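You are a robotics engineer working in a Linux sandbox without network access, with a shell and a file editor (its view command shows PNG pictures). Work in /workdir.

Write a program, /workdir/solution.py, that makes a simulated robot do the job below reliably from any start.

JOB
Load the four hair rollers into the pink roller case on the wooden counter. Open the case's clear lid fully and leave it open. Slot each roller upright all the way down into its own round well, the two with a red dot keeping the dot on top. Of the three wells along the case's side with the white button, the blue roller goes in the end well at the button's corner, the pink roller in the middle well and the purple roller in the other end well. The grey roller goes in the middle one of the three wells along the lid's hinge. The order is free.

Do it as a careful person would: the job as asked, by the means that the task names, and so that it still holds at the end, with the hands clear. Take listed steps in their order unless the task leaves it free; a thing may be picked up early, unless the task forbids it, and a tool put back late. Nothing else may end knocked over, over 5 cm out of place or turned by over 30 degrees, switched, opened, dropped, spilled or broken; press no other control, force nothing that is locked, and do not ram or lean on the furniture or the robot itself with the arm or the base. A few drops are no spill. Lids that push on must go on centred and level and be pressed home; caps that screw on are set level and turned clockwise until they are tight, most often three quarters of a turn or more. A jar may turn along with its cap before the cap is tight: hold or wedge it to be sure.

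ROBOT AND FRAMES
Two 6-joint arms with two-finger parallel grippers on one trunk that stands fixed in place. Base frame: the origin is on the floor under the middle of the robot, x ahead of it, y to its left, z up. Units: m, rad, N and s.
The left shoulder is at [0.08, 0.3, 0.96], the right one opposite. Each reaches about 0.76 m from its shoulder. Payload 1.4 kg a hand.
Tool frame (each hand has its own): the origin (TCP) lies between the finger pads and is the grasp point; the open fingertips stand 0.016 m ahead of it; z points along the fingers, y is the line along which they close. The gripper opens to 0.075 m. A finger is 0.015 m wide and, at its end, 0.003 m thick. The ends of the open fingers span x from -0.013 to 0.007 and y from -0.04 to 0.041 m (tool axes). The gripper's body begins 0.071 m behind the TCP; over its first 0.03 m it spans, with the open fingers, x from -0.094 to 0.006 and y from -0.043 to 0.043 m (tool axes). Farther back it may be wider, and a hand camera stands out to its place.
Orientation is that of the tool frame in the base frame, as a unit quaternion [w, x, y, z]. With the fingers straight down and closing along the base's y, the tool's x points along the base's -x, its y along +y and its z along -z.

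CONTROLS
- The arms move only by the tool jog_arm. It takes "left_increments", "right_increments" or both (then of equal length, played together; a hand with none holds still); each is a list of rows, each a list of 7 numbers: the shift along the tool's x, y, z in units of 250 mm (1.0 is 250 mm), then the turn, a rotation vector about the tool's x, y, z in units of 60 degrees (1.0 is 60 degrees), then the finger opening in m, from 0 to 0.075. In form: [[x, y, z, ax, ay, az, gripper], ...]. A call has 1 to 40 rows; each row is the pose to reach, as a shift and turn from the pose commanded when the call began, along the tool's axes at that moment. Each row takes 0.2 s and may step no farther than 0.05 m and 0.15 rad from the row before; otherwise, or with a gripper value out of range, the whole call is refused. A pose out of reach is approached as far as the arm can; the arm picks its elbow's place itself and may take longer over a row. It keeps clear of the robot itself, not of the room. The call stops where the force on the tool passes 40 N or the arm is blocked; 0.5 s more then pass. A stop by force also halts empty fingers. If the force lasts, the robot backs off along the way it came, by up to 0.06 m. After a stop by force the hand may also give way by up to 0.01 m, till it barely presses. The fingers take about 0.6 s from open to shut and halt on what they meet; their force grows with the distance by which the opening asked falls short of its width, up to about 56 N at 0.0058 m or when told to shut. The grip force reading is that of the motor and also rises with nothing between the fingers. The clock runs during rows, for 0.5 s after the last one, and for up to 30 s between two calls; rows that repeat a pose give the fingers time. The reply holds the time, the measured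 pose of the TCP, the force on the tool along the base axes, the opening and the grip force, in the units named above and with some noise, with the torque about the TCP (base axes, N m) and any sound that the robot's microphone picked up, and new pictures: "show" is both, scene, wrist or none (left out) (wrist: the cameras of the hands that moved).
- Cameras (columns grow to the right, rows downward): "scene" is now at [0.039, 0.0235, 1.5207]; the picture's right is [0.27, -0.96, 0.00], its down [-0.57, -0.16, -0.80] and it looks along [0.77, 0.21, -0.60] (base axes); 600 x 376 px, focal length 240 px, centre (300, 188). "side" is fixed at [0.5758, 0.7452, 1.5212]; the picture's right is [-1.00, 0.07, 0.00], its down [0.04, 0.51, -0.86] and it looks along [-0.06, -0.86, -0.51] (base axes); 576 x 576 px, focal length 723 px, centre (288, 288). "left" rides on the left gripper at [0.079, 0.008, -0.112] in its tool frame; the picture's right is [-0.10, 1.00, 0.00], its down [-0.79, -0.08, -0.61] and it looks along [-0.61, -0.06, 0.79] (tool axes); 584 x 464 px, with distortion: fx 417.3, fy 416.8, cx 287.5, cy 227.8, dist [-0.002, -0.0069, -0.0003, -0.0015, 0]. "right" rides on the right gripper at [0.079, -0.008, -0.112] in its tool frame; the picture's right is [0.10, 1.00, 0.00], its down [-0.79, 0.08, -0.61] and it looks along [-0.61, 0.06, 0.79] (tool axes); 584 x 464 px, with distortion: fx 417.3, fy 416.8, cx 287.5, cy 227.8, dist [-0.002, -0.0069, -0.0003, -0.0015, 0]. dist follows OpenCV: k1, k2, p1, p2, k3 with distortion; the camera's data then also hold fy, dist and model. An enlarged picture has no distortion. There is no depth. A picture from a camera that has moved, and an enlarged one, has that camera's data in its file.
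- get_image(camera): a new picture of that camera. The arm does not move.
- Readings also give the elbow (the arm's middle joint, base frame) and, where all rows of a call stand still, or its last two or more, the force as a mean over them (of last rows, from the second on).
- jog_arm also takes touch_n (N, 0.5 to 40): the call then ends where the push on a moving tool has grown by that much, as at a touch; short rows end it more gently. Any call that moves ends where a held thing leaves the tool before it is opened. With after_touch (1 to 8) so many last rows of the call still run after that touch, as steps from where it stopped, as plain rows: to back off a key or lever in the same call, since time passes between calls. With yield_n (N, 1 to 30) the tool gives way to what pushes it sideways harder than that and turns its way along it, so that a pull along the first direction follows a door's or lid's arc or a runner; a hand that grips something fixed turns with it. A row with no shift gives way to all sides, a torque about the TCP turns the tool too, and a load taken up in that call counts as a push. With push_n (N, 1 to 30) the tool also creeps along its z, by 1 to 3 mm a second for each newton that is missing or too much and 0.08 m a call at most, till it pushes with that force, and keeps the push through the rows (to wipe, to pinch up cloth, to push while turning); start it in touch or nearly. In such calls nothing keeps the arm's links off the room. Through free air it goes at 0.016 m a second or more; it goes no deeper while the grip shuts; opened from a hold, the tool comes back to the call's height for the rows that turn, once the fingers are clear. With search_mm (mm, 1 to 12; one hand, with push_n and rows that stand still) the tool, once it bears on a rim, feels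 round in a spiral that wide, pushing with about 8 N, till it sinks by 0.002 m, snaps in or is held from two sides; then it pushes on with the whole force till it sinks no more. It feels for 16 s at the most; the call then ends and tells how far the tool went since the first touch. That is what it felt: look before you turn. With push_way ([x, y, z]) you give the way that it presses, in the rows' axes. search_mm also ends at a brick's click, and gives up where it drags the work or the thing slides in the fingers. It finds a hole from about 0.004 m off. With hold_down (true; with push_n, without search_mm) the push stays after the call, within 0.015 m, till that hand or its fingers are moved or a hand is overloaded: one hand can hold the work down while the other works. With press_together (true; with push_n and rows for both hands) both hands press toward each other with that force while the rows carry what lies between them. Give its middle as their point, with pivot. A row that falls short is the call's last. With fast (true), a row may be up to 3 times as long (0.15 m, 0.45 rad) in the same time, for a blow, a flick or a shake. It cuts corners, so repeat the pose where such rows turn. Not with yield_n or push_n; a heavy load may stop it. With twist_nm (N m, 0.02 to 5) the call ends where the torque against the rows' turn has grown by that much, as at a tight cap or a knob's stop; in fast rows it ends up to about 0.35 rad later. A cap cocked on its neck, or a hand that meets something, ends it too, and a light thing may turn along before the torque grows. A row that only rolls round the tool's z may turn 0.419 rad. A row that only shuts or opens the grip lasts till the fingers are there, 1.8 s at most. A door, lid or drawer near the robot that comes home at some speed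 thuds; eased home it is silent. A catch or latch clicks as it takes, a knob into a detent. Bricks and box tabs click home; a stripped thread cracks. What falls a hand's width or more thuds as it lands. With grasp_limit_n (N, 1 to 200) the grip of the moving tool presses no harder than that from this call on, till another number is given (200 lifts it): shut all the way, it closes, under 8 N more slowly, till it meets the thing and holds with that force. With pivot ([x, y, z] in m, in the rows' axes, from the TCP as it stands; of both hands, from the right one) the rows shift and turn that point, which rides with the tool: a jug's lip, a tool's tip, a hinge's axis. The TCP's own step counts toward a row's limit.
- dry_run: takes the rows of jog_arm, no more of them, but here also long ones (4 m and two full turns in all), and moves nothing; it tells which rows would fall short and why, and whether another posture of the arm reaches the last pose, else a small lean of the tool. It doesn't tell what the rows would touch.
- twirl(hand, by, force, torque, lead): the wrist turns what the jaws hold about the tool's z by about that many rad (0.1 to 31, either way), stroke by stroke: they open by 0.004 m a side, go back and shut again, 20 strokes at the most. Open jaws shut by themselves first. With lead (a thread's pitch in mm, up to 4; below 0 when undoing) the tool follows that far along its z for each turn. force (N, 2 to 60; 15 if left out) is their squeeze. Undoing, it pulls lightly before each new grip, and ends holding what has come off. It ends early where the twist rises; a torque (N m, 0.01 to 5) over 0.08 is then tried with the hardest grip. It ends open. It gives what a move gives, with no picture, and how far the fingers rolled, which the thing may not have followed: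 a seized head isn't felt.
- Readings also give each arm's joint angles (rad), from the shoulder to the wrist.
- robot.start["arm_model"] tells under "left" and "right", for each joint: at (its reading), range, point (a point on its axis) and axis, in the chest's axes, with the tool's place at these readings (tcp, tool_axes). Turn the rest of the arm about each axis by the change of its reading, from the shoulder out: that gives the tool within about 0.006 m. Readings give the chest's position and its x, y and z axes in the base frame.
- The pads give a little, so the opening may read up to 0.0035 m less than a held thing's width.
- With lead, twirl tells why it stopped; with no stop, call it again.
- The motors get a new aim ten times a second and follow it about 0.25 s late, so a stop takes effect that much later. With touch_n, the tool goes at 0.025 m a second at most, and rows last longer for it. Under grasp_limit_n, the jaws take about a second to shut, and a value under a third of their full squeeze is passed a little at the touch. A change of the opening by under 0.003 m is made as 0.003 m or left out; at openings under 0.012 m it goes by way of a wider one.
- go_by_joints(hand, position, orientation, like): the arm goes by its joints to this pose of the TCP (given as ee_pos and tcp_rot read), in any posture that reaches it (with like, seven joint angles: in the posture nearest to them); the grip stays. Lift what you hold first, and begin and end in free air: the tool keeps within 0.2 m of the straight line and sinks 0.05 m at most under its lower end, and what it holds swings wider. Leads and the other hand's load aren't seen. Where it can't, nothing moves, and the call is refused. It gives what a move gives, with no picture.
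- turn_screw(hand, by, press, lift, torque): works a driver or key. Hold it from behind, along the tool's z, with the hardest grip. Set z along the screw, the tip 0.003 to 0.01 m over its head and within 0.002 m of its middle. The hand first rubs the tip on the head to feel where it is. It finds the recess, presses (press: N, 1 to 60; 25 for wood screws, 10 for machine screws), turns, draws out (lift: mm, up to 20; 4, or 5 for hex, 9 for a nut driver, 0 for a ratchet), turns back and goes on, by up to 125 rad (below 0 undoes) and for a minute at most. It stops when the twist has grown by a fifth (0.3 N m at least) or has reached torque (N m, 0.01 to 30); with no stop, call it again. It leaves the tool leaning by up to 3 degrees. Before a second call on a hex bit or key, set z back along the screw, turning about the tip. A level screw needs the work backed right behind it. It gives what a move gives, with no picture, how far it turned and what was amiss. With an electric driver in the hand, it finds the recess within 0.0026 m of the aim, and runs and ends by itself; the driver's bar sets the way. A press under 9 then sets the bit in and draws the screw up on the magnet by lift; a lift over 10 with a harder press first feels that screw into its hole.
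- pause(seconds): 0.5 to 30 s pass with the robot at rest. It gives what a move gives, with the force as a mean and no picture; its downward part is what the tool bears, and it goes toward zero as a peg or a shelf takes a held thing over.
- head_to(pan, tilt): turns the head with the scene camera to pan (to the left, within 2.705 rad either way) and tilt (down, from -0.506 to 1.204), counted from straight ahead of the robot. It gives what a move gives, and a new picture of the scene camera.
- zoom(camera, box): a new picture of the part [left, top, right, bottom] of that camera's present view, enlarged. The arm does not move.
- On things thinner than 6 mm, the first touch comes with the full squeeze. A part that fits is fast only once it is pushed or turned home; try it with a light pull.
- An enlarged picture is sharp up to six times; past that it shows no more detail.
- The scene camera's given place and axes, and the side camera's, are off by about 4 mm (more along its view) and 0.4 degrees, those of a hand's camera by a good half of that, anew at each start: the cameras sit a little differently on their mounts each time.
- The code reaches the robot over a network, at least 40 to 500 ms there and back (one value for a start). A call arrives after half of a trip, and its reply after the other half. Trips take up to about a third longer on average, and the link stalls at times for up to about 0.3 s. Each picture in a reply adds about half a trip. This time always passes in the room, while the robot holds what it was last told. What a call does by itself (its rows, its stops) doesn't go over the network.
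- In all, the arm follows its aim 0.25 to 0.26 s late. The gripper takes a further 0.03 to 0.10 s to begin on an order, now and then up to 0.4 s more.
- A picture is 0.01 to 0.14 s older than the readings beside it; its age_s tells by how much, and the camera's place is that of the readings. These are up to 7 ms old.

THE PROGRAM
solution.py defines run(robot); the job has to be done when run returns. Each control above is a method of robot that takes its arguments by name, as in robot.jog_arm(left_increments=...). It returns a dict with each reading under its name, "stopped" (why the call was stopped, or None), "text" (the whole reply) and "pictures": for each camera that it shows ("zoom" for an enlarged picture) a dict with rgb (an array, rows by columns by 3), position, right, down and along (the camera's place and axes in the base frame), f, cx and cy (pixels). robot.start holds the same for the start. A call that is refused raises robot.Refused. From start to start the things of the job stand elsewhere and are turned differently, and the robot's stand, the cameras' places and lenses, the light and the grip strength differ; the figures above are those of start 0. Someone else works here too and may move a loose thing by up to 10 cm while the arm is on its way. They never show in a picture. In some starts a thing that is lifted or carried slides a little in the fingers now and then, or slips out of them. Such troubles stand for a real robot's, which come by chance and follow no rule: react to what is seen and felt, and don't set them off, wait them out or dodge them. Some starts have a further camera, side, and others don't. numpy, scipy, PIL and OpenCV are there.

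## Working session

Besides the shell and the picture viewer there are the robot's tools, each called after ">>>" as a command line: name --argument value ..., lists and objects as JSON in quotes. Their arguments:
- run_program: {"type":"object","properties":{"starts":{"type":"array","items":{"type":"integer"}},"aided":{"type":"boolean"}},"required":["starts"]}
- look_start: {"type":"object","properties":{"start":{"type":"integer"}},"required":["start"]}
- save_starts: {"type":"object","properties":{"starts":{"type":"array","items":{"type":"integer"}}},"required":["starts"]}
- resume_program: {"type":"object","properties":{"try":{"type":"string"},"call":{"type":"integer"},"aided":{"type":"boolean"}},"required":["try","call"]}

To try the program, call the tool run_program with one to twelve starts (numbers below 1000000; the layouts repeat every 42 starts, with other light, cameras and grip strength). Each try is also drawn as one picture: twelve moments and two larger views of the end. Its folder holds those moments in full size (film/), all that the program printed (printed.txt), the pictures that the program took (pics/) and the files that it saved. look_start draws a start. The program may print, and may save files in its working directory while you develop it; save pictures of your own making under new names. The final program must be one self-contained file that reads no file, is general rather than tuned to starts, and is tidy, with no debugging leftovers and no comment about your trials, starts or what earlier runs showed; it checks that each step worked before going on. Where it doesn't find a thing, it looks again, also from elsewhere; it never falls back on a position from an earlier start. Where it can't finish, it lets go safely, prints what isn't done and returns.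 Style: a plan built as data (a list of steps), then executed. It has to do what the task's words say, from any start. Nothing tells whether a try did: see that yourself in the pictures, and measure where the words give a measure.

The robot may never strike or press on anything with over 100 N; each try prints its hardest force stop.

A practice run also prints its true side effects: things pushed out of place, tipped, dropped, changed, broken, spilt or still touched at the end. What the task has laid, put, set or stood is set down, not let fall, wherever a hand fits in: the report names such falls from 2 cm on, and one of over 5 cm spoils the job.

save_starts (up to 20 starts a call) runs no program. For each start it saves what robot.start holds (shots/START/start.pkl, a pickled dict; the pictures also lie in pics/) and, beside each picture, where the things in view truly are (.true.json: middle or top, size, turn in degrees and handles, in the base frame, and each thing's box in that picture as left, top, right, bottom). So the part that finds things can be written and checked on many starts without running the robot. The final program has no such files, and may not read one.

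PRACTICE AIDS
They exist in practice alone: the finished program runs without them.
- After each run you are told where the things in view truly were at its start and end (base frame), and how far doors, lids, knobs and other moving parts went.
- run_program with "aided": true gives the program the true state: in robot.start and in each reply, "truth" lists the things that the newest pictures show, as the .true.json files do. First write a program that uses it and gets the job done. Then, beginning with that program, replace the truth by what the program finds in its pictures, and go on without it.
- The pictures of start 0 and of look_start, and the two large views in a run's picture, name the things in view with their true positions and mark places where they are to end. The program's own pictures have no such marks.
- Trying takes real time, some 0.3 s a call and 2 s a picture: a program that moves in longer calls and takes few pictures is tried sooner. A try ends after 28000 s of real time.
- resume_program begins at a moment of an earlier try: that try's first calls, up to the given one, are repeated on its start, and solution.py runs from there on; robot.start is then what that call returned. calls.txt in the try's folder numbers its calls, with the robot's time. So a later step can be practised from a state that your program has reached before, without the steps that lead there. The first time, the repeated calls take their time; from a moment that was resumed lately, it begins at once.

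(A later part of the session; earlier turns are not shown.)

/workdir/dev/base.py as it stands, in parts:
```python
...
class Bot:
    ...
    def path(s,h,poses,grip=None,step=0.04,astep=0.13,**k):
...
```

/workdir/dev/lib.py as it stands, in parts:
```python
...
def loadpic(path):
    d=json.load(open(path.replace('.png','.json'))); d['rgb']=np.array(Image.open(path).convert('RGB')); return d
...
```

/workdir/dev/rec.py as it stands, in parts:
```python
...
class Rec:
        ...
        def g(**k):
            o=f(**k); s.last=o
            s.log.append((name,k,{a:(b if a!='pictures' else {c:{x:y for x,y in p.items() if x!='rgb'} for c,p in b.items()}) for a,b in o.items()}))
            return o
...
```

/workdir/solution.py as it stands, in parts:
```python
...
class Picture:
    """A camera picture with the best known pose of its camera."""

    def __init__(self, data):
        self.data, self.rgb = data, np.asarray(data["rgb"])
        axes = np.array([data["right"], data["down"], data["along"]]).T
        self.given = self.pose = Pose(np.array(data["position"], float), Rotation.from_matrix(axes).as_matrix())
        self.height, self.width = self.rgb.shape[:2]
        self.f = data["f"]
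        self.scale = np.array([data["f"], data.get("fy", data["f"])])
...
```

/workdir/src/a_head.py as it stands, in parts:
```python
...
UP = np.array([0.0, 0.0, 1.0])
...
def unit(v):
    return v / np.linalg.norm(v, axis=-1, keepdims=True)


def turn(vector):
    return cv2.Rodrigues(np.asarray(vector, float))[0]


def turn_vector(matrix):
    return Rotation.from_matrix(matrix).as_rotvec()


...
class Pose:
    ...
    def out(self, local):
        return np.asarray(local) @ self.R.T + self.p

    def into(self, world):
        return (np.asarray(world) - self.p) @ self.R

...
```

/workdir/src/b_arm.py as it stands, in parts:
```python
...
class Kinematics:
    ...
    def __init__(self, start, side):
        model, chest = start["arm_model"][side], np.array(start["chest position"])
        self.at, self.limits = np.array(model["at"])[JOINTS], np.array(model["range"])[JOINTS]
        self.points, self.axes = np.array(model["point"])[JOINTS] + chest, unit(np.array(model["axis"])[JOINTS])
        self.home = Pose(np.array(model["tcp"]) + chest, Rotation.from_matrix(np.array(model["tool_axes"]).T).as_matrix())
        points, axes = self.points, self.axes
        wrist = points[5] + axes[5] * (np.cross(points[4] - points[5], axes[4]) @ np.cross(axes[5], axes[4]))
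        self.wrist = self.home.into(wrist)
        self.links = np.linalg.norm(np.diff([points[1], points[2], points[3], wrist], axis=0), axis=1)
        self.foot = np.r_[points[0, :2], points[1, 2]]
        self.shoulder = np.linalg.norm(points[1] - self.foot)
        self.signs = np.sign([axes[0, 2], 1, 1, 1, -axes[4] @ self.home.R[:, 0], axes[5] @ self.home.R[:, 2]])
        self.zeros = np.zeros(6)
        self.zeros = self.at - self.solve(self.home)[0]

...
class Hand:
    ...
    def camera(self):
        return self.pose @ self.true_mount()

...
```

View /workdir/view/m1.png

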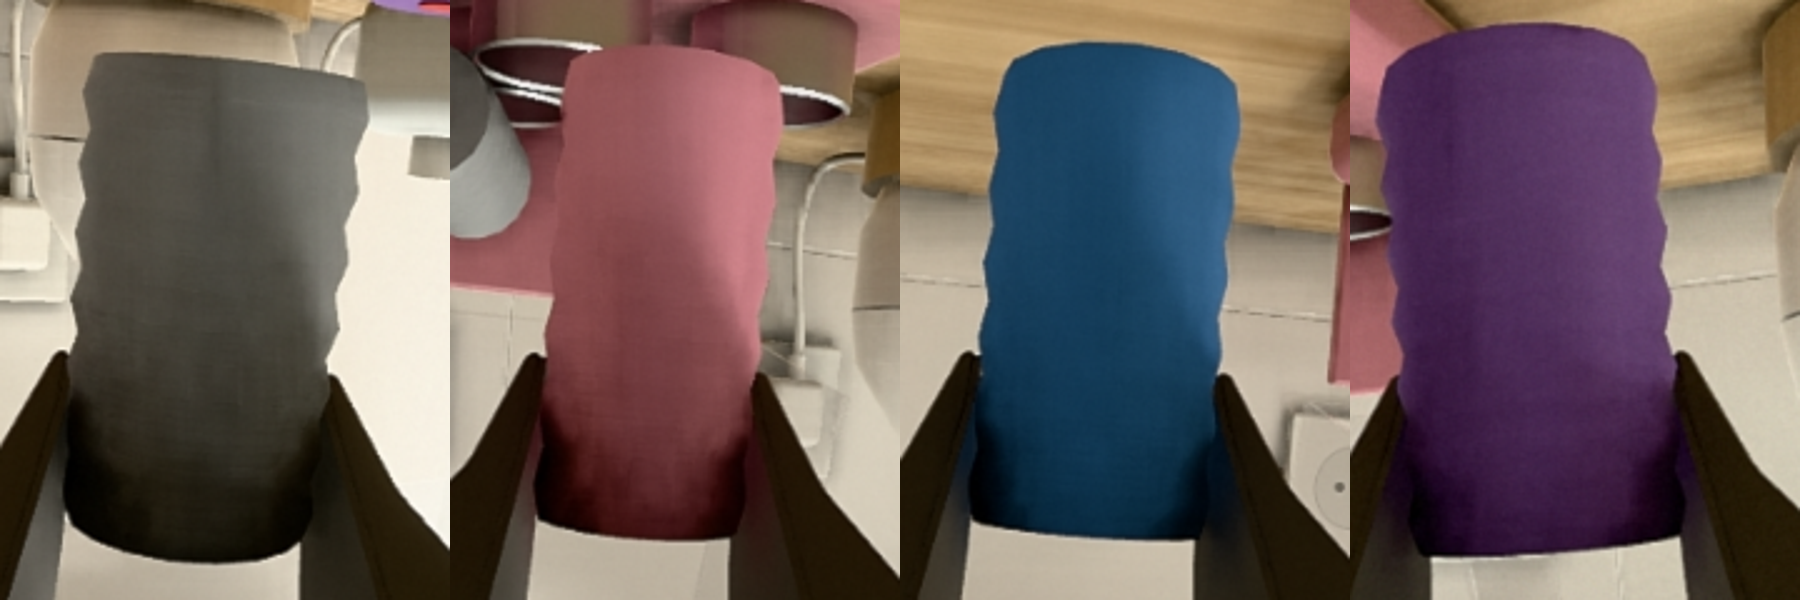

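```bash
cd /workdir; cat > src/c_pic.py <<'E'


# ---------------------------------------------------------------- the things of the job

# The case's frame lies on the counter under the middle of the wells; x runs from the button's side to the hinge.
WELLS = np.array([[x, y] for x in (-0.026, 0.026) for y in (-0.06, 0.0, 0.06)])
WELL_RADIUS, RIM_RADIUS, FLOOR, RIM = 0.0205, 0.0215, 0.035, 0.057
BUTTON = np.array([-0.072, -0.05, 0.018])
HINGE = np.array([0.062, 0.0, 0.11])
LID_STOP = 105.0
# Boxes as (middle, half size). The lid's frame lies on the hinge.
CASE_BOXES = [((0, 0, 0.0175), (0.067, 0.105, 0.0175)), ((0, 0, 0.046), (0.048, 0.082, 0.011)),
              ((0.063, 0, 0.055), (0.004, 0.1, 0.055)), (BUTTON, (0.006, 0.008, 0.008))]
TAB = ((-0.135, 0, -0.037), (0.006, 0.02, 0.003))
LID_BOXES = [((-0.0645, 0, 0), (0.0645, 0.11, 0.002)), ((-0.128, 0, -0.036), (0.001, 0.11, 0.036)), TAB,
             ((-0.0645, 0.109, -0.036), (0.0645, 0.001, 0.036)), ((-0.0645, -0.109, -0.036), (0.0645, 0.001, 0.036))]
LENGTH = 0.06
PINK, WOOD = 5.0, -62.0


@dataclass(frozen=True)
class Roller:
    """A roller's frame lies in its middle, with z towards the end that belongs on top."""
    name: str
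    radius: float
    rib: float
    hue: float | None
    dotted: bool
    well: tuple


ROLLERS = [Roller("grey", 0.018, 0.0012, None, True, (0.026, 0.0)),
           Roller("pink", 0.015, 0.0007, PINK, False, (-0.026, 0.0)),
           Roller("blue", 0.017, 0.0007, 155.0, False, (-0.026, -0.06)),
           Roller("purple", 0.018, 0.0012, 52.0, True, (-0.026, 0.06))]


def lid_frame(case, angle):
    return case @ Pose(HINGE, turn([0, np.radians(angle), 0]))


def along_axis(centre, axis):
    """A frame whose z is the given axis, turned from upright by the shortest way."""
    side = np.cross(UP, axis) + [1e-9, 0, 0]
    return Pose(np.asarray(centre, float), turn(unit(side) * np.arccos(np.clip(axis[2], -1, 1))))


# ---------------------------------------------------------------- pictures

class Picture:
    """A camera picture with the best known pose of its camera."""

    def __init__(self, data):
        self.data, self.rgb = data, np.asarray(data["rgb"])
        axes = np.array([data["right"], data["down"], data["along"]]).T
        self.pose = Pose(np.array(data["position"], float), Rotation.from_matrix(axes).as_matrix())
        self.height, self.width = self.rgb.shape[:2]
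        self.scale = np.array([data["f"], data.get("fy", data["f"])])
        self.centre = np.array([data["cx"], data["cy"]])
        self.log = np.log(self.rgb.astype(np.float32) + 10)

    def project(self, points):
        local = self.pose.into(points)
        depth = np.maximum(local[..., 2], 0.01)
        x, y = local[..., 0] / depth, local[..., 1] / depth
        if self.data.get("dist") is not None:
            k1, k2, p1, p2, k3 = self.data["dist"]
            r2 = np.minimum(x * x + y * y, 1.5)
            gain = 1 + r2 * (k1 + r2 * (k2 + r2 * k3))
            x, y = (x * gain + 2 * p1 * x * y + p2 * (r2 + 2 * x * x),
                    y * gain + p1 * (r2 + 2 * y * y) + 2 * p2 * x * y)
        return self.centre + self.scale * np.stack([x, y], -1)

    def on_level(self, pixels, height):
        flat = (np.asarray(pixels, float) - self.centre) / self.scale
        rays = np.concatenate([flat, np.ones_like(flat[..., :1])], -1) @ self.pose.R.T
        return self.pose.p + rays * ((height - self.pose.p[2]) / np.minimum(rays[..., 2:], -1e-3))

    def shows(self, pixels, border=2):
        return ((pixels > border) & (pixels < [self.width - 1 - border, self.height - 1 - border])).all(-1)

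    def pixels_per_metre(self, point):
        return self.scale[0] / max(self.pose.into(point)[2], 0.05)

    def tint(self):
        """Hue in degrees and strength of the colour at every pixel; both depend little on the light."""
        log = cv2.GaussianBlur(self.log, (0, 0), 0.7)
        red, blue = log[..., 0] - log[..., 1], log[..., 2] - log[..., 1] + 0.05
        return np.degrees(np.arctan2(blue, red)), np.hypot(red, blue)

    def likeness(self, hue):
        """How much every pixel looks like a hue, or like grey if there is none."""
        hues, strength = self.tint()
        if hue is None:
            return np.clip((0.27 - strength) / 0.1, 0, 1)
        apart = (hues - hue + 180) % 360 - 180
        return np.clip((32 - np.abs(apart)) / 12, 0, 1) * np.clip((strength - 0.17) / 0.1, 0, 1)


def sample(image, pixels):
    """Interpolated values of an image; beyond its border they are those of the border."""
    flat = np.asarray(pixels, np.float32).reshape(-1, 2)
    padded = np.resize(flat, (len(flat) // 1000 + 1, 1000, 2))
    values = cv2.remap(image, padded, None, cv2.INTER_LINEAR, borderMode=cv2.BORDER_REPLICATE)
    return values.reshape(-1, *image.shape[2:])[:len(flat)].reshape(np.shape(pixels)[:-1] + image.shape[2:])


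def swung(pose, twist, pivot):
    R = turn(twist[3:])
    return Pose(pivot + twist[:3] + R @ (pose.p - pivot), R @ pose.R)


def snap(picture, expected, spread, pivot, start, curve, strength, reaches):
    """Pull a thing's curves on to the marks that they make in a picture.

    The thing lies near the expected pose; spread is the matrix that makes a typical twist about the pivot of six
    numbers of size one. curve(pose) gives points and tangents in the thing's frame, and strength(pixels, normals)
    tells how clear a mark is, from 1 upward for a good one. Returns the pose and which points found their marks.
    """
    def posed(x):
        return swung(expected, spread @ x, pivot)

    x, found = np.array(start, float), np.zeros(0, bool)
    for reach in reaches:
        pose = posed(x)
        points, tangents = curve(pose)
        pixels = picture.project(pose.out(points))
        ways = picture.project(pose.out(points + 1e-4 * tangents)) - pixels
        normals = unit(ways[:, ::-1] * [1, -1] + 1e-12)
        offsets = np.arange(-reach, reach + 0.01, 0.25)
        marks = strength(pixels[:, None] + offsets[:, None] * normals[:, None], normals[:, None])
        best = (np.minimum(marks, 3 + 0.1 * marks) * (1 - 0.3 * (offsets / reach) ** 2)).argmax(1)
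        for _ in range(4):
            near = np.clip(best[:, None] + [0, -1, 1], 0, len(offsets) - 1)
            best = near[np.arange(len(best)), np.take_along_axis(marks, near, 1).argmax(1)]
        clear = marks[np.arange(len(best)), best]
        used = (best > 0) & (best < len(offsets) - 1) & (clear > 0.25) & picture.shows(pixels)
        weights = used * np.sqrt(np.clip(clear, 0, 1))
        targets = pixels + offsets[best, None] * normals

        def apart(x):
            return ((picture.project(posed(x).out(points)) - targets) * normals).sum(1)

        def misfit(x):
            errors = apart(x) / max(0.5, reach / 6)
            return np.r_[weights * np.sign(errors) * np.sqrt(np.log1p(errors ** 2)), 0.7 * x]

        x = least_squares(misfit, x, max_nfev=8).x
        found = used & (np.abs(apart(x)) < 1.0)
    return posed(x), found


# ---------------------------------------------------------------- finding the case

def rim_curves(_pose=None):
    angles = np.tile(np.arange(48) * np.pi / 24, len(WELLS))
    outward = np.c_[np.cos(angles), np.sin(angles), 0 * angles]
    return np.c_[WELLS.repeat(48, 0), 0 * angles + RIM] + RIM_RADIUS * outward, np.cross(UP, outward)


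def fit_case(picture, expected, spread, pivot, trials, shift):
    """The case's pose from the bright rims of its wells, and the share of the rims that shows.

    Each trial (six numbers, as for snap) is slid over the picture by up to so many pixels; the best is refined.
    """
    points = rim_curves()[0]
    width = 0.0018 * picture.pixels_per_metre(expected.out(RIM * UP))
    green = np.log(picture.rgb[..., 1].astype(np.float32) + 20)
    fine = cv2.GaussianBlur(green, (0, 0), max(0.6, 0.3 * width))
    ridges = fine - cv2.GaussianBlur(green, (0, 0), max(1.8, 1.2 * width))
    coarse = cv2.GaussianBlur(np.clip(ridges, 0, 0.08), (0, 0), 1.5)
    coarse = cv2.copyMakeBorder(coarse - cv2.GaussianBlur(coarse, (0, 0), 8), *[shift] * 4, cv2.BORDER_CONSTANT)
    best = (-np.inf,)
    for trial in trials:
        pixels = picture.project(swung(expected, spread @ trial, pivot).out(points))
        shown = picture.shows(pixels)
        template = np.zeros(green.shape, np.float32)
        np.add.at(template, tuple(np.round(pixels[shown]).astype(int).T[::-1]), 1)
        _, score, _, corner = cv2.minMaxLoc(cv2.matchTemplate(coarse, template, cv2.TM_CCORR))
        if score > best[0]:
            best = (score, trial, shown, pixels[shown] + corner - shift)
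    _, trial, shown, targets = best

    def misfit(x):
        return np.r_[(picture.project(swung(expected, spread @ x, pivot).out(points[shown])) - targets).ravel() / 5, x]

    def strength(pixels, normals):
        flanks = [sample(fine, pixels + side * max(2.0, 1.3 * width) * normals) for side in (-1, 1)]
        return sample(ridges, pixels) / 0.1 * (sample(fine, pixels) > np.maximum(*flanks))

    pose, found = snap(picture, expected, spread, pivot, least_squares(misfit, trial).x, rim_curves, strength,
                       (6, 4, 3, 2, 2))
    return pose, found.mean()


# ---------------------------------------------------------------- finding the rollers

def outline(roller, centres, axes, eye, grown=0.0, count=14):
    """Points on the outlines of rollers seen from the eye, and tangents that run round them one way."""
    centres, axes = np.atleast_2d(centres)[:, None], np.atleast_2d(axes)[:, None]
    ahead = ((eye - centres) * axes).sum(-1, keepdims=True)
    across = eye - centres - ahead * axes + 1e-9
    towards, sideways = unit(across), np.cross(axes, unit(across))
    limb = np.arccos(np.clip(roller.radius / np.linalg.norm(across, axis=-1, keepdims=True), 0, 1))
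    steps = ((np.arange(count) + 0.5) / count * 2 - 1)[:, None]
    points, tangents = [], []
    for side in (-1, 1):
        radius = roller.radius - roller.rib * np.abs((3.5 * (steps + 1)) % 1 * 2 - 1) + grown
        points.append(centres + steps * LENGTH / 2 * axes + radius * (np.cos(limb) * towards + side * np.sin(limb) * sideways))
        tangents.append(side * axes + 0 * steps)
        facing = side * ahead > LENGTH / 2
        angles = np.where(facing, np.pi + (np.pi - limb) * steps, limb * steps)
        radius = roller.radius - roller.rib + grown
        points.append(centres + side * (LENGTH / 2 + grown) * axes
                      + radius * (np.cos(angles) * towards + np.sin(angles) * sideways))
        tangents.append(np.where(facing, side, -side) * (np.cos(angles) * sideways - np.sin(angles) * towards))
    return np.concatenate(points, 1), np.concatenate(tangents, 1)


def outline_scores(picture, roller, centres, axes, above=-np.inf):
    """For each of many poses, how well the picture shows the roller there, from 0 to 1."""
    likeness = picture.likeness(roller.hue)
    layers = np.dstack([cv2.GaussianBlur(picture.log, (0, 0), 0.6), likeness])
    scores = []
    for first in range(0, len(centres), 4000):
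        part = slice(first, first + 4000)
        inner, outer = (outline(roller, centres[part], axes[part], picture.pose.p, grown, 8)[0]
                        for grown in (-0.002, 0.002))
        pixels = picture.project(inner)
        inside, outside = sample(layers, pixels), sample(layers, picture.project(outer))
        contrast = 1 - np.exp(-((inside - outside)[..., :3] ** 2).sum(-1) / 0.08)
        counted = inner[..., 2] > above
        votes = inside[..., 3] * contrast * (1 - 0.3 * outside[..., 3]) * picture.shows(pixels) * counted
        scores.append(votes.sum(1) / np.maximum(counted.sum(1), 1))
    return np.concatenate(scores)


def fit_roller(picture, roller, expected, spread, trials, above=-np.inf):
    """A roller's pose from its outline, and the share of the outline that shows; the rest is as for snap."""
    twists = np.atleast_2d(trials) @ spread.T
    axes = Rotation.from_rotvec(twists[:, 3:]).apply(expected.R[:, 2])
    start = np.atleast_2d(trials)[outline_scores(picture, roller, expected.p + twists[:, :3], axes, above).argmax()]
    density = picture.pixels_per_metre(expected.p)
    likeness, log = picture.likeness(roller.hue), cv2.GaussianBlur(picture.log, (0, 0), 0.7)

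    def curve(pose):
        points, tangents = outline(roller, np.zeros(3), UP, pose.into(picture.pose.p), count=28)
        kept = pose.out(points[0])[:, 2] > above
        return points[0, kept], tangents[0, kept]

    def strength(pixels, normals):
        before, after = (sample(log, pixels + side * 0.8 * normals) for side in (-1, 1))
        inside = sample(likeness, pixels - max(2.0, 0.001 * density) * normals)
        return np.linalg.norm(np.exp(0.5 * after) - np.exp(0.5 * before), axis=-1) / 1.2 * inside

    reaches = [max(1.5, round(reach * density)) for reach in (0.003, 0.002, 0.0012, 0.0008)]
    pose, found = snap(picture, expected, spread, expected.p, start, curve, strength, reaches)
    return pose, found.mean() if len(found) else 0.0


def grid(*axes):
    return np.array(list(itertools.product(*axes)), float)
E
cat > dev/t11.py <<'E'
exec(open('dev/lib.py').read())
import time
def show(p,items,name=None,sc=2):
    im=cv2.resize(p.rgb[...,::-1],None,fx=sc,fy=sc,interpolation=cv2.INTER_CUBIC)
    for P,col in items:
        for u,v in p.project(P): cv2.circle(im,(int(round((u+.5)*sc-.5)),int(round((v+.5)*sc-.5))),1,col,-1)
    if name: cv2.imwrite(name,im)
    return im
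if __name__=='__main__':
  start,log,notes=pickle.load(open('runs/007_start0/log.pkl','rb'))
  files=sorted(glob.glob('runs/007_start0/pics/*.png')); files=[f for f in files if ('left' in f or 'right' in f) and '000_' not in f]
  assert len(files)==len(notes)
  RL={r.name:r for r in ROLLERS}; ims=[]
  for f,(call,cp,cR,tp,tR) in zip(files,notes):
    n=int(os.path.basename(f)[:3])
    if n<60: continue
    name='grey' if n<90 else 'pink' if n<124 else 'blue' if n<154 else 'purple'; ro=RL[name]
    p=Picture(loadpic(f)); p.pose=Pose(cp,cR); tcp=Pose(tp,tR)
    T=log[call-1][2]['truth']; t=min([r for r in T if r['name'] in('heated roller','hair curler')],key=lambda r:np.linalg.norm(r['centre']-tp))
    w=[r for r in T if 'well' in r['name']]; lid=[r for r in T if 'set lid' in r['name']]
    e=along_axis(np.array(t['centre'])+[.003,-.003,.003],UP); t0=time.time()
    S=np.diag([.005,.005,.005,.08,.08,0]); g=np.arange(-2,2.1,.4)
    pose,q=fit_roller(p,ro,e,S,grid(g[::2],g,g,[0],[-1,0,1],[0])); t1=time.time()-t0
    c0=Pose(np.array([.710,-.01,.85]),np.eye(3))
    case,qc=fit_case(p,c0,np.diag([.003]*3+[.008]*3),tp,[np.zeros(6)],14)
    loc=tcp.into(pose.p); ax=tcp.R.T@pose.R[:,2]
    print(n,name,'q %.2f'%q,'in hand',(loc*1000).round(1),'pitch %.1f side %.1f'%(np.degrees(np.arctan2(-ax[0],-ax[2])),np.degrees(ax[1])),'| case %.2f'%qc,((case.p-c0.p)*1000).round(1),np.degrees(turn_vector(case.R)).round(1),'| rel-truth',((case.into(pose.p)-c0.into(t['centre']))*1000).round(1),lid[0]['pivot'] if lid else '','%.1fs'%t1)
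    if n in(60,72,78,94,108,114,144,170):
        ims.append(show(p,[(outline(ro,pose.p,pose.R[:,2],p.pose.p,count=28)[0][0],(0,255,0)),(case.out(rim_curves()[0]),(0,255,255))],sc=1.5)[:400])
  cv2.imwrite('view/m1.png',np.vstack([np.hstack(ims[i:i+2]) for i in range(0,8,2)]))
E
python dev/t11.py | sed 's/  */ /g'
```

```text
60 grey q 0.71 in hand [ 9. 1.4 65. ] pitch 71.0 side -0.5 | case 0.35 [7.4 0.8 4.2] [ 0.6 -5.8 -0. ] | rel-truth [-2.6 0.2 17.8] [0.772, -0.01, 0.96] 0.1s
63 grey q 0.55 in hand [16.9 2.5 11.9] pitch 71.1 side -0.2 | case 0.08 [ 0.3 -0.8 8.5] [ 0.4 -1. 0.1] | rel-truth [-0.3 1.9 -4.8] [0.772, -0.01, 0.96] 0.1s
66 grey q 0.48 in hand [14.7 -0.1 13.8] pitch 71.6 side -0.3 | case 0.11 [2.6 4. 8.5] [-1. -1.2 0.4] | rel-truth [-0.7 -1.6 -1.4] [0.772, -0.01, 0.96] 0.1s
68 grey q 0.86 in hand [15.8 -0. 12.5] pitch 71.4 side -0.4 | case 0.16 [1.6 2.2 1.5] [ 0.1 -0.2 -0.1] | rel-truth [-1.2 -2.1 1.1] [0.772, -0.01, 0.96] 0.1s
72 grey q 0.36 in hand [12.5 0.4 16.2] pitch 70.1 side -1.6 | case 0.28 [2.3 0.5 2. ] [ 0.2 -0.5 0.2] | rel-truth [3.2 0.9 2.9] [0.772, -0.01, 0.96] 0.1s
74 grey q 0.18 in hand [11.7 -0.6 11.6] pitch 67.0 side 0.2 | case 0.45 [1.6 0.2 2.8] [-0.1 -0.5 -0.3] | rel-truth [ 1. -0.5 4.3] [0.772, -0.01, 0.96] 0.1s
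78 grey q 0.38 in hand [14.2 0.3 14.3] pitch 70.7 side -1.2 | case 0.21 [1.5 0.2 2.3] [ 0.1 -0.5 0.3] | rel-truth [1.9 1.4 1.4] [0.772, -0.01, 0.96] 0.1s
80 grey q 0.46 in hand [16.5 -0.2 11.7] pitch 72.9 side 0.3 | case 0.27 [0.4 2.4 3.2] [ 0.2 -0.4 1. ] | rel-truth [ 0.3 -1.3 -0. ] [0.772, -0.01, 0.96] 0.1s
82 grey q 0.13 in hand [15.5 -1.1 2.5] pitch 83.3 side 3.4 | case 0.39 [ 0.5 -1.7 1.2] [0.7 0.8 0. ] | rel-truth [-10. -1.4 4. ] [0.772, -0.01, 0.96] 0.1s
85 grey q 0.20 in hand [ 2.1 -0.6 14.9] pitch 68.8 side 0.4 | case 0.21 [ 3.8 1.4 -0.7] [-0.6 0.3 -0.3] | rel-truth [ 1.7 0.4 14. ] [0.772, -0.01, 0.96] 0.1s
94 pink q 0.56 in hand [-2.9 -0.6 67.5] pitch 60.8 side -0.0 | case 0.46 [-0.6 9.6 0.7] [ 0.2 -1.6 0.6] | rel-truth [ 8.6 -5.3 4. ] [0.772, -0.01, 0.96] 0.1s
98 pink q 0.41 in hand [12.7 2.5 17.1] pitch 59.8 side -0.0 | case 0.20 [ 5.6 -0.2 2.7] [ 1. -3.5 -0.1] | rel-truth [0.4 2.7 8.3] [0.772, -0.01, 0.96] 0.1s
100 pink q 0.48 in hand [13. 0. 17.4] pitch 59.9 side 0.3 | case 0.22 [3.3 5.2 4.4] [ 0.4 -4.1 0.3] | rel-truth [ 2.9 -2.1 8.4] [0.772, -0.01, 0.96] 0.1s
103 pink q 0.43 in hand [14.2 0.1 17.6] pitch 58.3 side -0.0 | case 0.46 [ 1.9 -0.2 1.1] [-0. -0.2 -0.1] | rel-truth [2.5 1. 0.1] [0.772, -0.01, 0.96] 0.1s
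106 pink q 0.50 in hand [14.1 0.4 17.9] pitch 57.2 side -0.6 | case 0.39 [2. 0.3 1.4] [ 0.1 -0.3 0.3] | rel-truth [ 2.4 2.1 -0.5] [0.772, -0.01, 0.96] 0.1s
108 pink q 0.34 in hand [12.6 0.6 19.4] pitch 55.8 side -1.2 | case 0.58 [2.2 1. 2.5] [ 0.1 -0.4 0.1] | rel-truth [4.3 2.5 0.5] [0.772, -0.01, 0.96] 0.1s
112 pink q 0.58 in hand [14.2 0.1 17.7] pitch 58.5 side 0.1 | case 0.53 [1.8 0.8 1.7] [ 0.1 -0.3 0.2] | rel-truth [2.4 1.2 0.2] [0.772, -0.01, 0.96] 0.1s
114 pink q 0.32 in hand [12.9 0.4 18.7] pitch 56.1 side -0.4 | case 0.58 [1.7 1.4 1.8] [ 0. -0.4 0. ] | rel-truth [3.5 2.7 0.1] [0.772, -0.01, 0.96] 0.1s
116 pink q 0.44 in hand [18.6 0.5 17.4] pitch 69.3 side -1.4 | case 0.36 [2. 0.7 1.7] [ 0.1 -0.4 -0.4] | rel-truth [-0.2 1. -3.6] [0.772, -0.01, 0.96] 0.1s
118 pink q 0.41 in hand [20. 0.8 12.2] pitch 70.2 side -2.5 | case 0.35 [1.7 0.5 0.3] [-0.1 -0.2 -0.3] | rel-truth [-4.4 -0.9 -2.3] [0.772, -0.01, 0.96] 0.1s
128 blue q 0.56 in hand [-13.5 2.5 71.4] pitch 54.5 side 0.2 | case 0.61 [-0.1 -0.9 -2. ] [-0.3 0.6 -0.1] | rel-truth [11. 2.6 -2.2] [0.772, -0.01, 0.96] 0.1s
130 blue q 0.20 in hand [ 9.2 1.3 23.9] pitch 60.1 side -2.0 | case 0.57 [ 1.5 -0.4 -0.2] [ 0.1 -1.3 -0. ] | rel-truth [9.2 1.8 2.6] [0.772, -0.01, 0.96] 0.1s
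133 blue q 0.25 in hand [ 9.9 -0.1 26.3] pitch 55.9 side -1.0 | case 0.52 [ 1.7 -0.8 -0.1] [ 0.1 -1.2 -0.1] | rel-truth [12.9 1. 1.1] [0.772, -0.01, 0.96] 0.1s
135 blue q 0.15 in hand [ 9.9 -0.5 20.5] pitch 50.7 side 1.9 | case 0.40 [ 2.1 -0. -0.6] [-0.3 -0.2 0.1] | rel-truth [ 7. -0.4 1.2] [0.772, -0.01, 0.96] 0.1s
138 blue q 0.18 in hand [12.9 -0.9 19.2] pitch 57.2 side 2.9 | case 0.45 [1.3 0.3 0.6] [-0.1 -0.1 -0. ] | rel-truth [ 4.6 1. -0.4] [0.772, -0.01, 0.96] 0.1s
141 blue q 0.16 in hand [13.3 -0.2 18.8] pitch 56.7 side 1.2 | case 0.46 [ 1.2 -0.2 1.3] [-0.1 -0.3 0. ] | rel-truth [ 4.5 1.6 -1.1] [0.772, -0.01, 0.96] 0.1s
144 blue q 0.17 in hand [12. -0.8 19.7] pitch 55.1 side 2.9 | case 0.46 [ 1.6 -0.1 1.5] [-0. -0.4 0. ] | rel-truth [5.9 1.5 0.1] [0.772, -0.01, 0.96] 0.1s
146 blue q 0.13 in hand [12.9 0.1 24.7] pitch 62.5 side -1.3 | case 0.44 [ 1.3 -0.1 1.4] [-0.1 -0.4 0.3] | rel-truth [ 8.4 3. -3.6] [0.772, -0.01, 0.96] 0.1s
148 blue q 0.16 in hand [12.1 0.2 21. ] pitch 52.8 side -0.2 | case 0.42 [ 0.4 -0.2 0. ] [ 0. -0.1 0.2] | rel-truth [ 7.1 3.5 -1.1] [0.772, -0.01, 0.96] 0.1s
157 purple q 0.43 in hand [-12.2 1.5 68. ] pitch 55.8 side -0.2 | case 0.56 [-0.3 -0. -1.1] [ 0.2 -0.3 -0.1] | rel-truth [ 9.6 -2.1 0.4] [0.772, -0.01, 0.96] 0.1s
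160 purple q 0.35 in hand [10.3 -1.4 19.3] pitch 55.5 side 0.3 | case 0.57 [ 4.9 -0.4 0.2] [-0.8 -2.1 0.3] | rel-truth [ 3.8 -2. 6.2] [0.772, -0.01, 0.96] 0.1s
162 purple q 0.34 in hand [10.2 -0.5 18.4] pitch 45.9 side -0.4 | case 0.60 [2.4 0.2 0.4] [ 0.4 -2.6 -0. ] | rel-truth [ 5.2 -2.1 3.9] [0.772, -0.01, 0.96] 0.1s
164 purple q 0.29 in hand [12.6 -0.7 18.3] pitch 53.6 side 0.6 | case 0.64 [ 3.6 -0.2 -0.6] [ 0.2 -0.3 -0.1] | rel-truth [ 3.2 -0.5 1. ] [0.772, -0.01, 0.96] 0.1s
168 purple q 0.27 in hand [13.3 -0.9 14.6] pitch 48.5 side 0.0 | case 0.41 [ 2.6 -1.4 1.2] [-0.1 -0.2 -0.3] | rel-truth [ 1.2 -1.2 1.6] [0.772, -0.01, 0.96] 0.1s
170 purple q 0.35 in hand [14.3 -1. 14.5] pitch 50.7 side 0.1 | case 0.41 [ 3.2 -1.7 2.6] [-0. -0.4 0.1] | rel-truth [ 0.8 -0.5 0.1] [0.772, -0.01, 0.96] 0.1s
173 purple q 0.32 in hand [14.5 -0.6 14.6] pitch 51.4 side -0.8 | case 0.37 [ 2.5 -1.8 1.2] [-0.1 -0.2 -0.3] | rel-truth [ 1.3 -0.7 0.5] [0.772, -0.01, 0.96] 0.1s
175 purple q 0.40 in hand [13.5 -0.8 14.3] pitch 51.6 side -0.4 | case 0.40 [ 3.6 -1.9 3. ] [-0. -0.5 -0.1] | rel-truth [ 0.8 -0.8 1.1] [0.772, -0.01, 0.96] 0.1s
177 purple q 0.36 in hand [13.1 -0.9 14.9] pitch 50.9 side -0.3 | case 0.40 [ 2.3 -2.5 2.6] [ 0.1 -0.3 -0.2] | rel-truth [ 1.4 -0.9 1. ] [0.772, -0.01, 0.96] 0.1s
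179 purple q 0.24 in hand [14.7 -0.9 14.7] pitch 53.0 side -0.2 | case 0.37 [ 1.5 -2. -0.1] [ 0.2 -0.1 -0. ] | rel-truth [ 0.8 -0.3 -0.3] [0.772, -0.01, 0.96] 0.1s
182 purple q 0.38 in hand [11.9 -0.4 19.1] pitch 55.4 side 1.1 | case 0.39 [ 0.4 -3.2 -2. ] [ 0.1 0.2 -0.2] | rel-truth [ 5.9 -2.4 0.7] [0.772, -0.01, 0.96] 0.1s
```

View /workdir/view/m1.png

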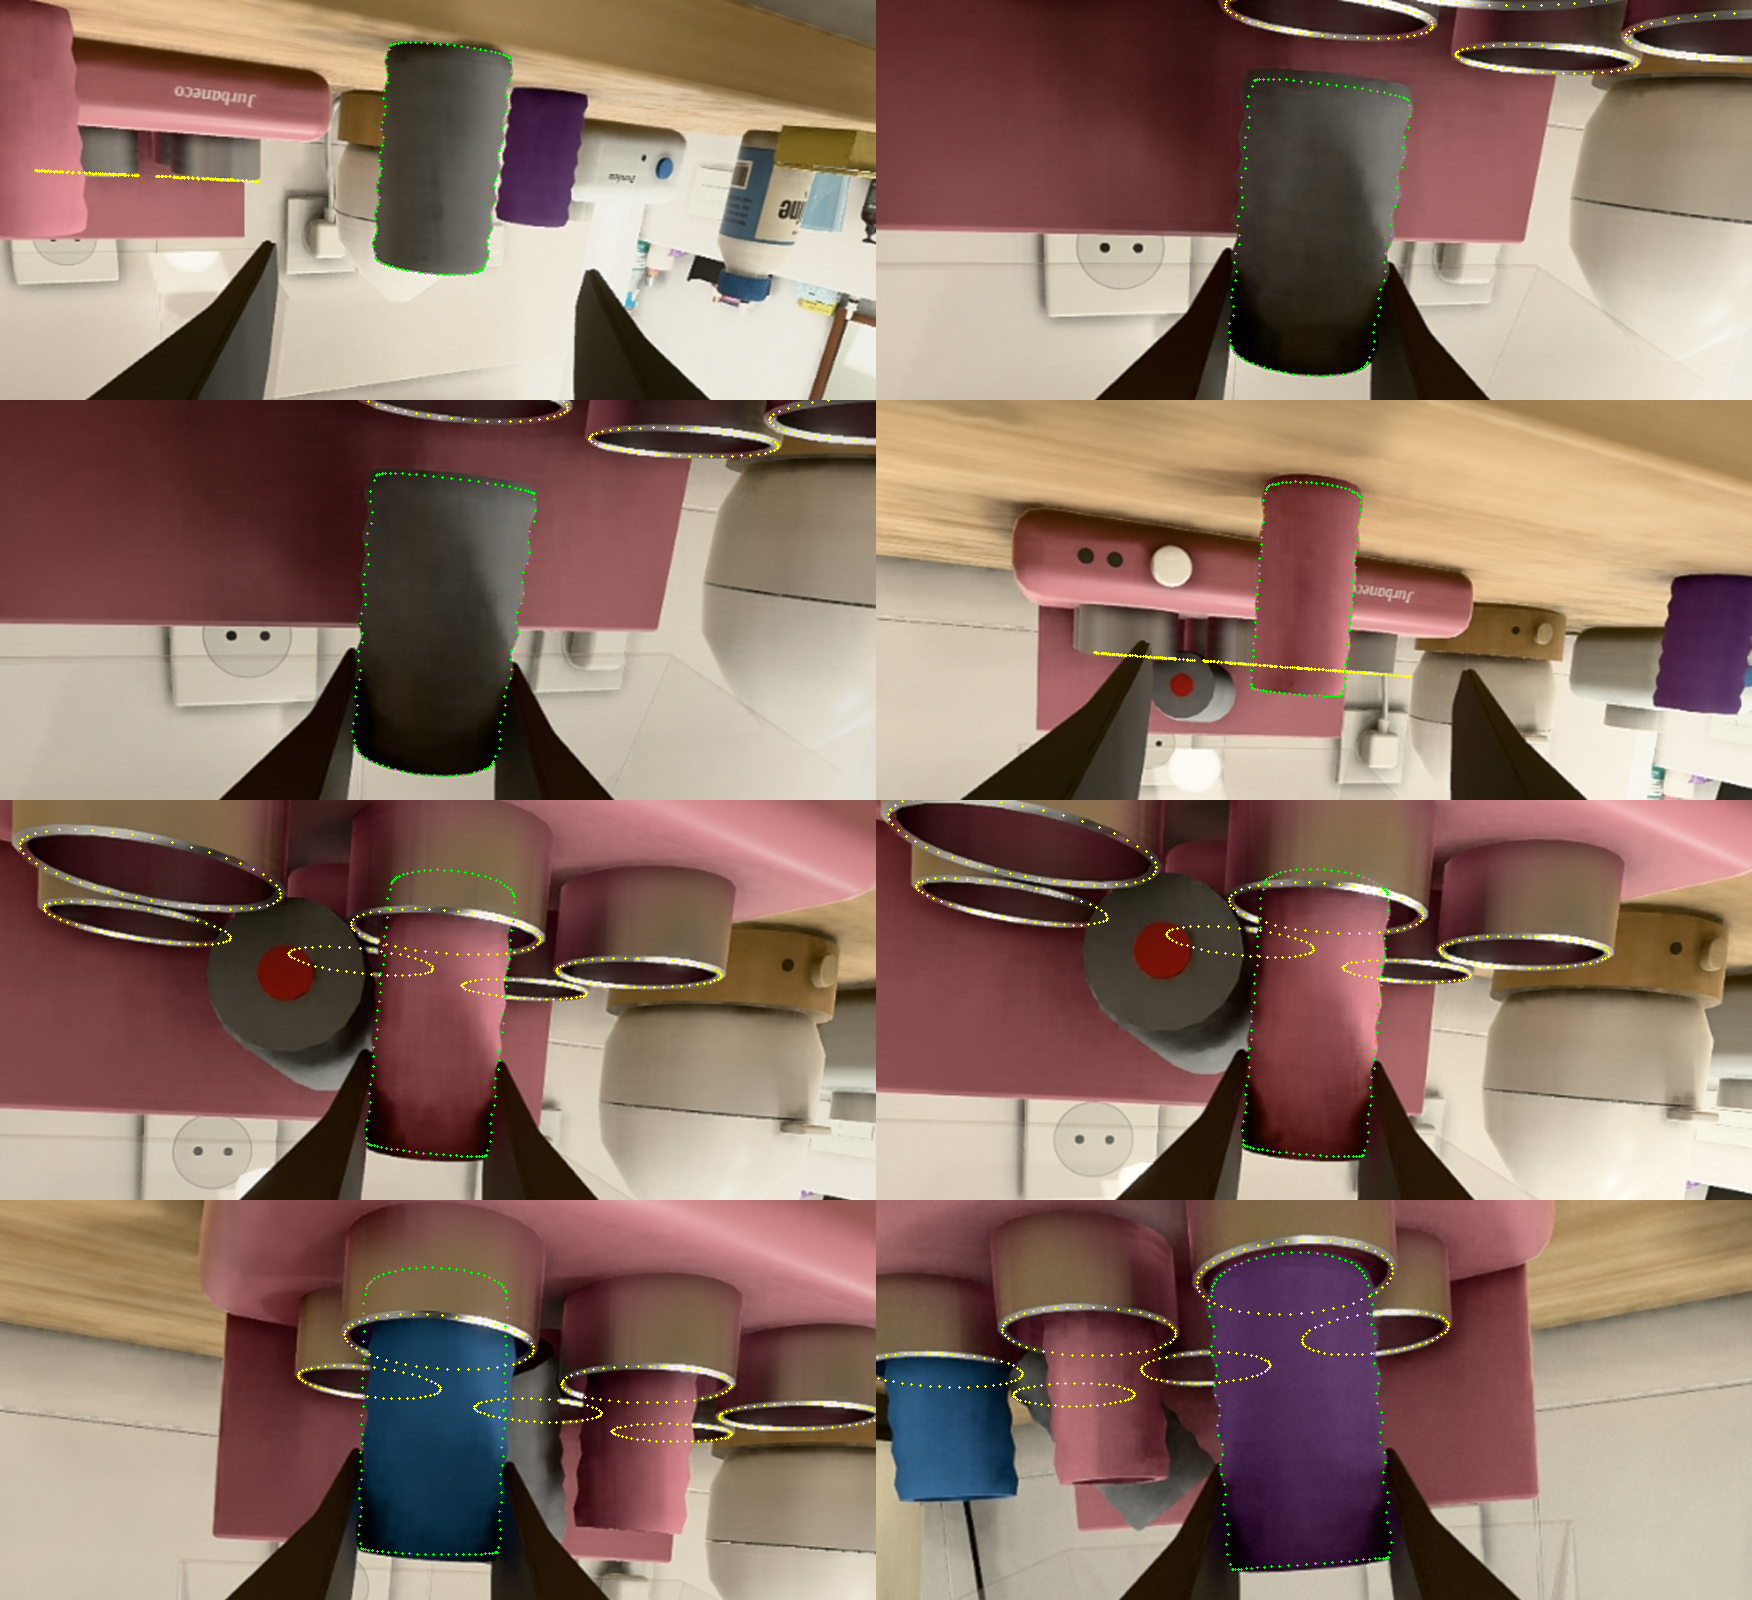

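```bash
cd /workdir; python - <<'E'
s=open('src/c_pic.py').read()
s=s.replace('''        inside = sample(likeness, pixels - max(2.0, 0.001 * density) * normals)
''','''        outward = normals * np.sign(((pixels - pixels.mean((0, 1))).mean(1, keepdims=True) * normals).sum(-1, keepdims=True))
        inside = sample(likeness, pixels - max(2.0, 0.001 * density) * outward)
''')
s=s.replace('"""Points on the outlines of rollers seen from the eye, and tangents that run round them one way."""','"""Points on the outlines of rollers seen from the eye, and the tangents there."""')
s=s.replace("tangents.append(side * axes + 0 * steps)","tangents.append(axes + 0 * steps)").replace("tangents.append(np.where(facing, side, -side) * (np.cos(angles) * sideways - np.sin(angles) * towards))","tangents.append(np.cos(angles) * sideways - np.sin(angles) * towards)")
open('src/c_pic.py','w').write(s)
E
python dev/t11.py | sed 's/  */ /g' | cut -d'|' -f1,3 | cut -c1-100
```

```text
60 grey q 0.73 in hand [ 9.4 1.5 64.4] pitch 71.7 side -0.7 | rel-truth [-3.2 -0.1 17.6] [0.772, -0.
63 grey q 0.54 in hand [16.3 2.8 12.5] pitch 70.8 side -0.5 | rel-truth [ 0.3 2.5 -4.5] [0.772, -0.0
66 grey q 0.62 in hand [15.9 0. 11.6] pitch 70.6 side -0.3 | rel-truth [-3. -2.7 -1.7] [0.772, -0.01
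68 grey q 0.81 in hand [15.9 -0.1 11.5] pitch 70.6 side -0.3 | rel-truth [-2.1 -2.6 1.3] [0.772, -0.
72 grey q 0.77 in hand [16. 0. 12.] pitch 71.3 side -0.2 | rel-truth [-1.3 -1.5 1.1] [0.772, -0.01, 
74 grey q 0.32 in hand [11.9 0.1 8.2] pitch 63.8 side -1.4 | rel-truth [-2.2 -1.1 5.3] [0.772, -0.01
78 grey q 0.59 in hand [17. -0.1 11. ] pitch 76.7 side 0.0 | rel-truth [-1.7 -0.6 -0.1] [0.772, -0.0
80 grey q 0.65 in hand [16.7 -0. 11.2] pitch 73.1 side 0.0 | rel-truth [-0.3 -1.4 -0. ] [0.772, -0.0
82 grey q 0.30 in hand [14.7 -0.2 6.3] pitch 73.2 side -0.2 | rel-truth [-6.7 0.9 3.8] [0.772, -0.01
85 grey q 0.38 in hand [ 7.7 -0.1 8.8] pitch 72.5 side 0.1 | rel-truth [-5.3 -2. 10.1] [0.772, -0.01
94 pink q 0.86 in hand [ 0.3 -0.8 62.9] pitch 61.0 side 0.1 | rel-truth [ 3.4 -7.3 3.6] [0.772, -0.0
98 pink q 0.79 in hand [14.7 2.3 14.8] pitch 59.6 side -0.0 | rel-truth [-2.3 1.5 7.9] [0.772, -0.01
100 pink q 0.75 in hand [15. 0. 15.] pitch 60.2 side -0.1 | rel-truth [-0. -3.1 8. ] [0.772, -0.01, 
103 pink q 0.76 in hand [14.8 0. 15.4] pitch 60.2 side -0.1 | rel-truth [0.4 0.1 0.8] [0.772, -0.01,
106 pink q 0.71 in hand [14.8 0. 15.3] pitch 60.1 side -0.2 | rel-truth [0.2 0.7 0.2] [0.772, -0.01,
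108 pink q 0.57 in hand [-0.3 3.4 34.1] pitch 62.6 side 0.7 | rel-truth [20.7 13.2 3.6] [0.772, -0.0
112 pink q 0.74 in hand [14.7 -0. 15.7] pitch 59.7 side 0.1 | rel-truth [0.7 0.3 0.8] [0.772, -0.01,
114 pink q 0.63 in hand [ 8.7 0.8 22.7] pitch 59.9 side -2.1 | rel-truth [8.3 5.3 1.6] [0.772, -0.01
116 pink q 0.51 in hand [13.9 0. 16.5] pitch 60.5 side 0.1 | rel-truth [1.4 1.2 0.9] [0.772, -0.01, 
118 pink q 0.53 in hand [20.3 0.9 10. ] pitch 68.6 side -2.3 | rel-truth [-6.3 -1.7 -1.4] [0.772, -0
128 blue q 0.86 in hand [-10.3 1.2 65.5] pitch 52.1 side 0.1 | rel-truth [ 4.4 0.7 -1.4] [0.772, -0.
130 blue q 0.69 in hand [12. -0.5 17.2] pitch 55.7 side 0.2 | rel-truth [ 2.3 -0.6 4.2] [0.772, -0.0
133 blue q 0.65 in hand [14. -0.3 15.5] pitch 55.1 side 0.1 | rel-truth [ 1.8 -0.3 4.2] [0.772, -0.0
135 blue q 0.60 in hand [14.2 -0.4 14.5] pitch 48.1 side -0.5 | rel-truth [-0.3 -0.9 1.1] [0.772, -0
138 blue q 0.65 in hand [14.1 -0.3 15.6] pitch 55.6 side -0.1 | rel-truth [0.9 0.4 0.7] [0.772, -0.0
141 blue q 0.68 in hand [14.1 -0.2 15.6] pitch 55.6 side -0.2 | rel-truth [1.6 0.6 0.2] [0.772, -0.0
144 blue q 0.45 in hand [11.9 0.2 18.5] pitch 56.9 side 0.0 | rel-truth [4.6 2.1 0.9] [0.772, -0.01,
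146 blue q 0.33 in hand [14.1 0. 16.1] pitch 57.7 side -0.5 | rel-truth [1.2 0.4 0.4] [0.772, -0.01,
148 blue q 0.35 in hand [14.9 -0.2 15.1] pitch 58.3 side -0.6 | rel-truth [ 1.2 0.9 -0.1] [0.772, -0
157 purple q 0.98 in hand [-8.1 1.8 60.7] pitch 55.9 side -0.5 | rel-truth [1.7 0.4 1.1] [0.772, -0.
160 purple q 1.00 in hand [13.3 -1.6 14.1] pitch 55.7 side -0.0 | rel-truth [-1.9 -0.7 7. ] [0.772, 
162 purple q 0.96 in hand [13.4 -0.8 13.3] pitch 55.7 side -0.0 | rel-truth [-0.7 -0.9 4.4] [0.772, 
164 purple q 0.96 in hand [14.9 -0.8 13.5] pitch 53.9 side -0.3 | rel-truth [-2. 0.8 1.8] [0.772, -0
168 purple q 0.87 in hand [15. -0.7 13.4] pitch 53.8 side -0.3 | rel-truth [-0.6 -0.3 0.9] [0.772, -
170 purple q 0.83 in hand [16.2 -0.8 12.5] pitch 55.4 side -0.1 | rel-truth [-1.7 0.7 -0.3] [0.772, 
173 purple q 0.89 in hand [15. -0.8 13.3] pitch 53.7 side -0.3 | rel-truth [-0. -0.3 0.8] [0.772, -0
175 purple q 0.91 in hand [14.9 -0.7 13.4] pitch 54.1 side -0.2 | rel-truth [-0.6 -0.2 0.5] [0.772, 
177 purple q 0.91 in hand [14.9 -0.8 13.3] pitch 54.1 side -0.3 | rel-truth [-0.6 0. 0.4] [0.772, -0
179 purple q 0.92 in hand [14.9 -0.8 13.3] pitch 54.0 side -0.2 | rel-truth [-0.3 0.3 0.3] [0.772, -
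182 purple q 0.90 in hand [14.9 -0.8 13.4] pitch 54.2 side -0.2 | rel-truth [-0.2 -0.2 1. ] [0.772, 
```

```bash
cd /workdir; cat > dev/t12.py <<'E'
exec(open('dev/lib.py').read())
import matplotlib; matplotlib.use('Agg'); import matplotlib.pyplot as plt
start,log,notes=pickle.load(open('runs/007_start0/log.pkl','rb'))
files=sorted(glob.glob('runs/007_start0/pics/*.png')); files=[f for f in files if ('left' in f or 'right' in f) and '000_' not in f]
RL={r.name:r for r in ROLLERS}; fig,ax=plt.subplots(4,1,figsize=(12,9))
for f,(call,cp,cR,tp,tR) in zip(files,notes):
    n=int(os.path.basename(f)[:3])
    if n not in(60,68,94,103,128,133,157,162): continue
    name='grey' if n<90 else 'pink' if n<124 else 'blue' if n<154 else 'purple'; ro=RL[name]
    p=Picture(loadpic(f)); p.pose=Pose(cp,cR)
    T=log[call-1][2]['truth']; t=min([r for r in T if r['name'] in('heated roller','hair curler')],key=lambda r:np.linalg.norm(r['centre']-tp))
    pose=along_axis(np.array(t['centre']),UP); g=np.arange(-2,2.1,.4); S=np.diag([.005,.005,.005,.02,.02,0])
    pose,q=fit_roller(p,ro,pose,S,grid(g[::2],g,g,[0],[0],[0])); pose,q=fit_roller(p,ro,pose,S,np.zeros(6))
    eye=pose.into(p.pose.p); v=unit(eye*[1,1,0]); w=np.cross(UP,v); th=np.arccos(ro.radius/np.hypot(*eye[:2]))
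    hs=np.linspace(-.031,.031,200); rs=np.linspace(ro.radius-.003,ro.radius+.002,101); L=cv2.GaussianBlur(p.log,(0,0),.6); prof=[]
    for sd in(-1,1):
        P=hs[:,None,None]*UP+rs[None,:,None]*(np.cos(th)*v+sd*np.sin(th)*w)
        val=np.exp(.5*sample(L,p.project(pose.out(P)))); gr=np.linalg.norm(val[:,6:]-val[:,:-6],axis=-1); prof.append((rs[3:-3][gr.argmax(1)]-ro.radius)*1000)
    a=ax[list(RL).index(name)]; a.plot(hs*1000,prof[0],'.',ms=3,label=f'{n}'); a.plot(hs*1000,prof[1],'.',ms=3); a.set_title(name); a.grid(True); a.set_ylim(-2.2,1)
    a.plot(hs*1000,-ro.rib*1000*np.abs((3.5*(hs/.03+1))%1*2-1),'k',lw=.5)
plt.tight_layout(); plt.savefig('view/m1.png',dpi=90)
E
python dev/t12.py
```

```text
Traceback (most recent call last):
  File "/workdir/dev/t12.py", line 2, in <module>
    import matplotlib; matplotlib.use('Agg'); import matplotlib.pyplot as plt
    ^^^^^^^^^^^^^^^^^
ModuleNotFoundError: No module named 'matplotlib'
```

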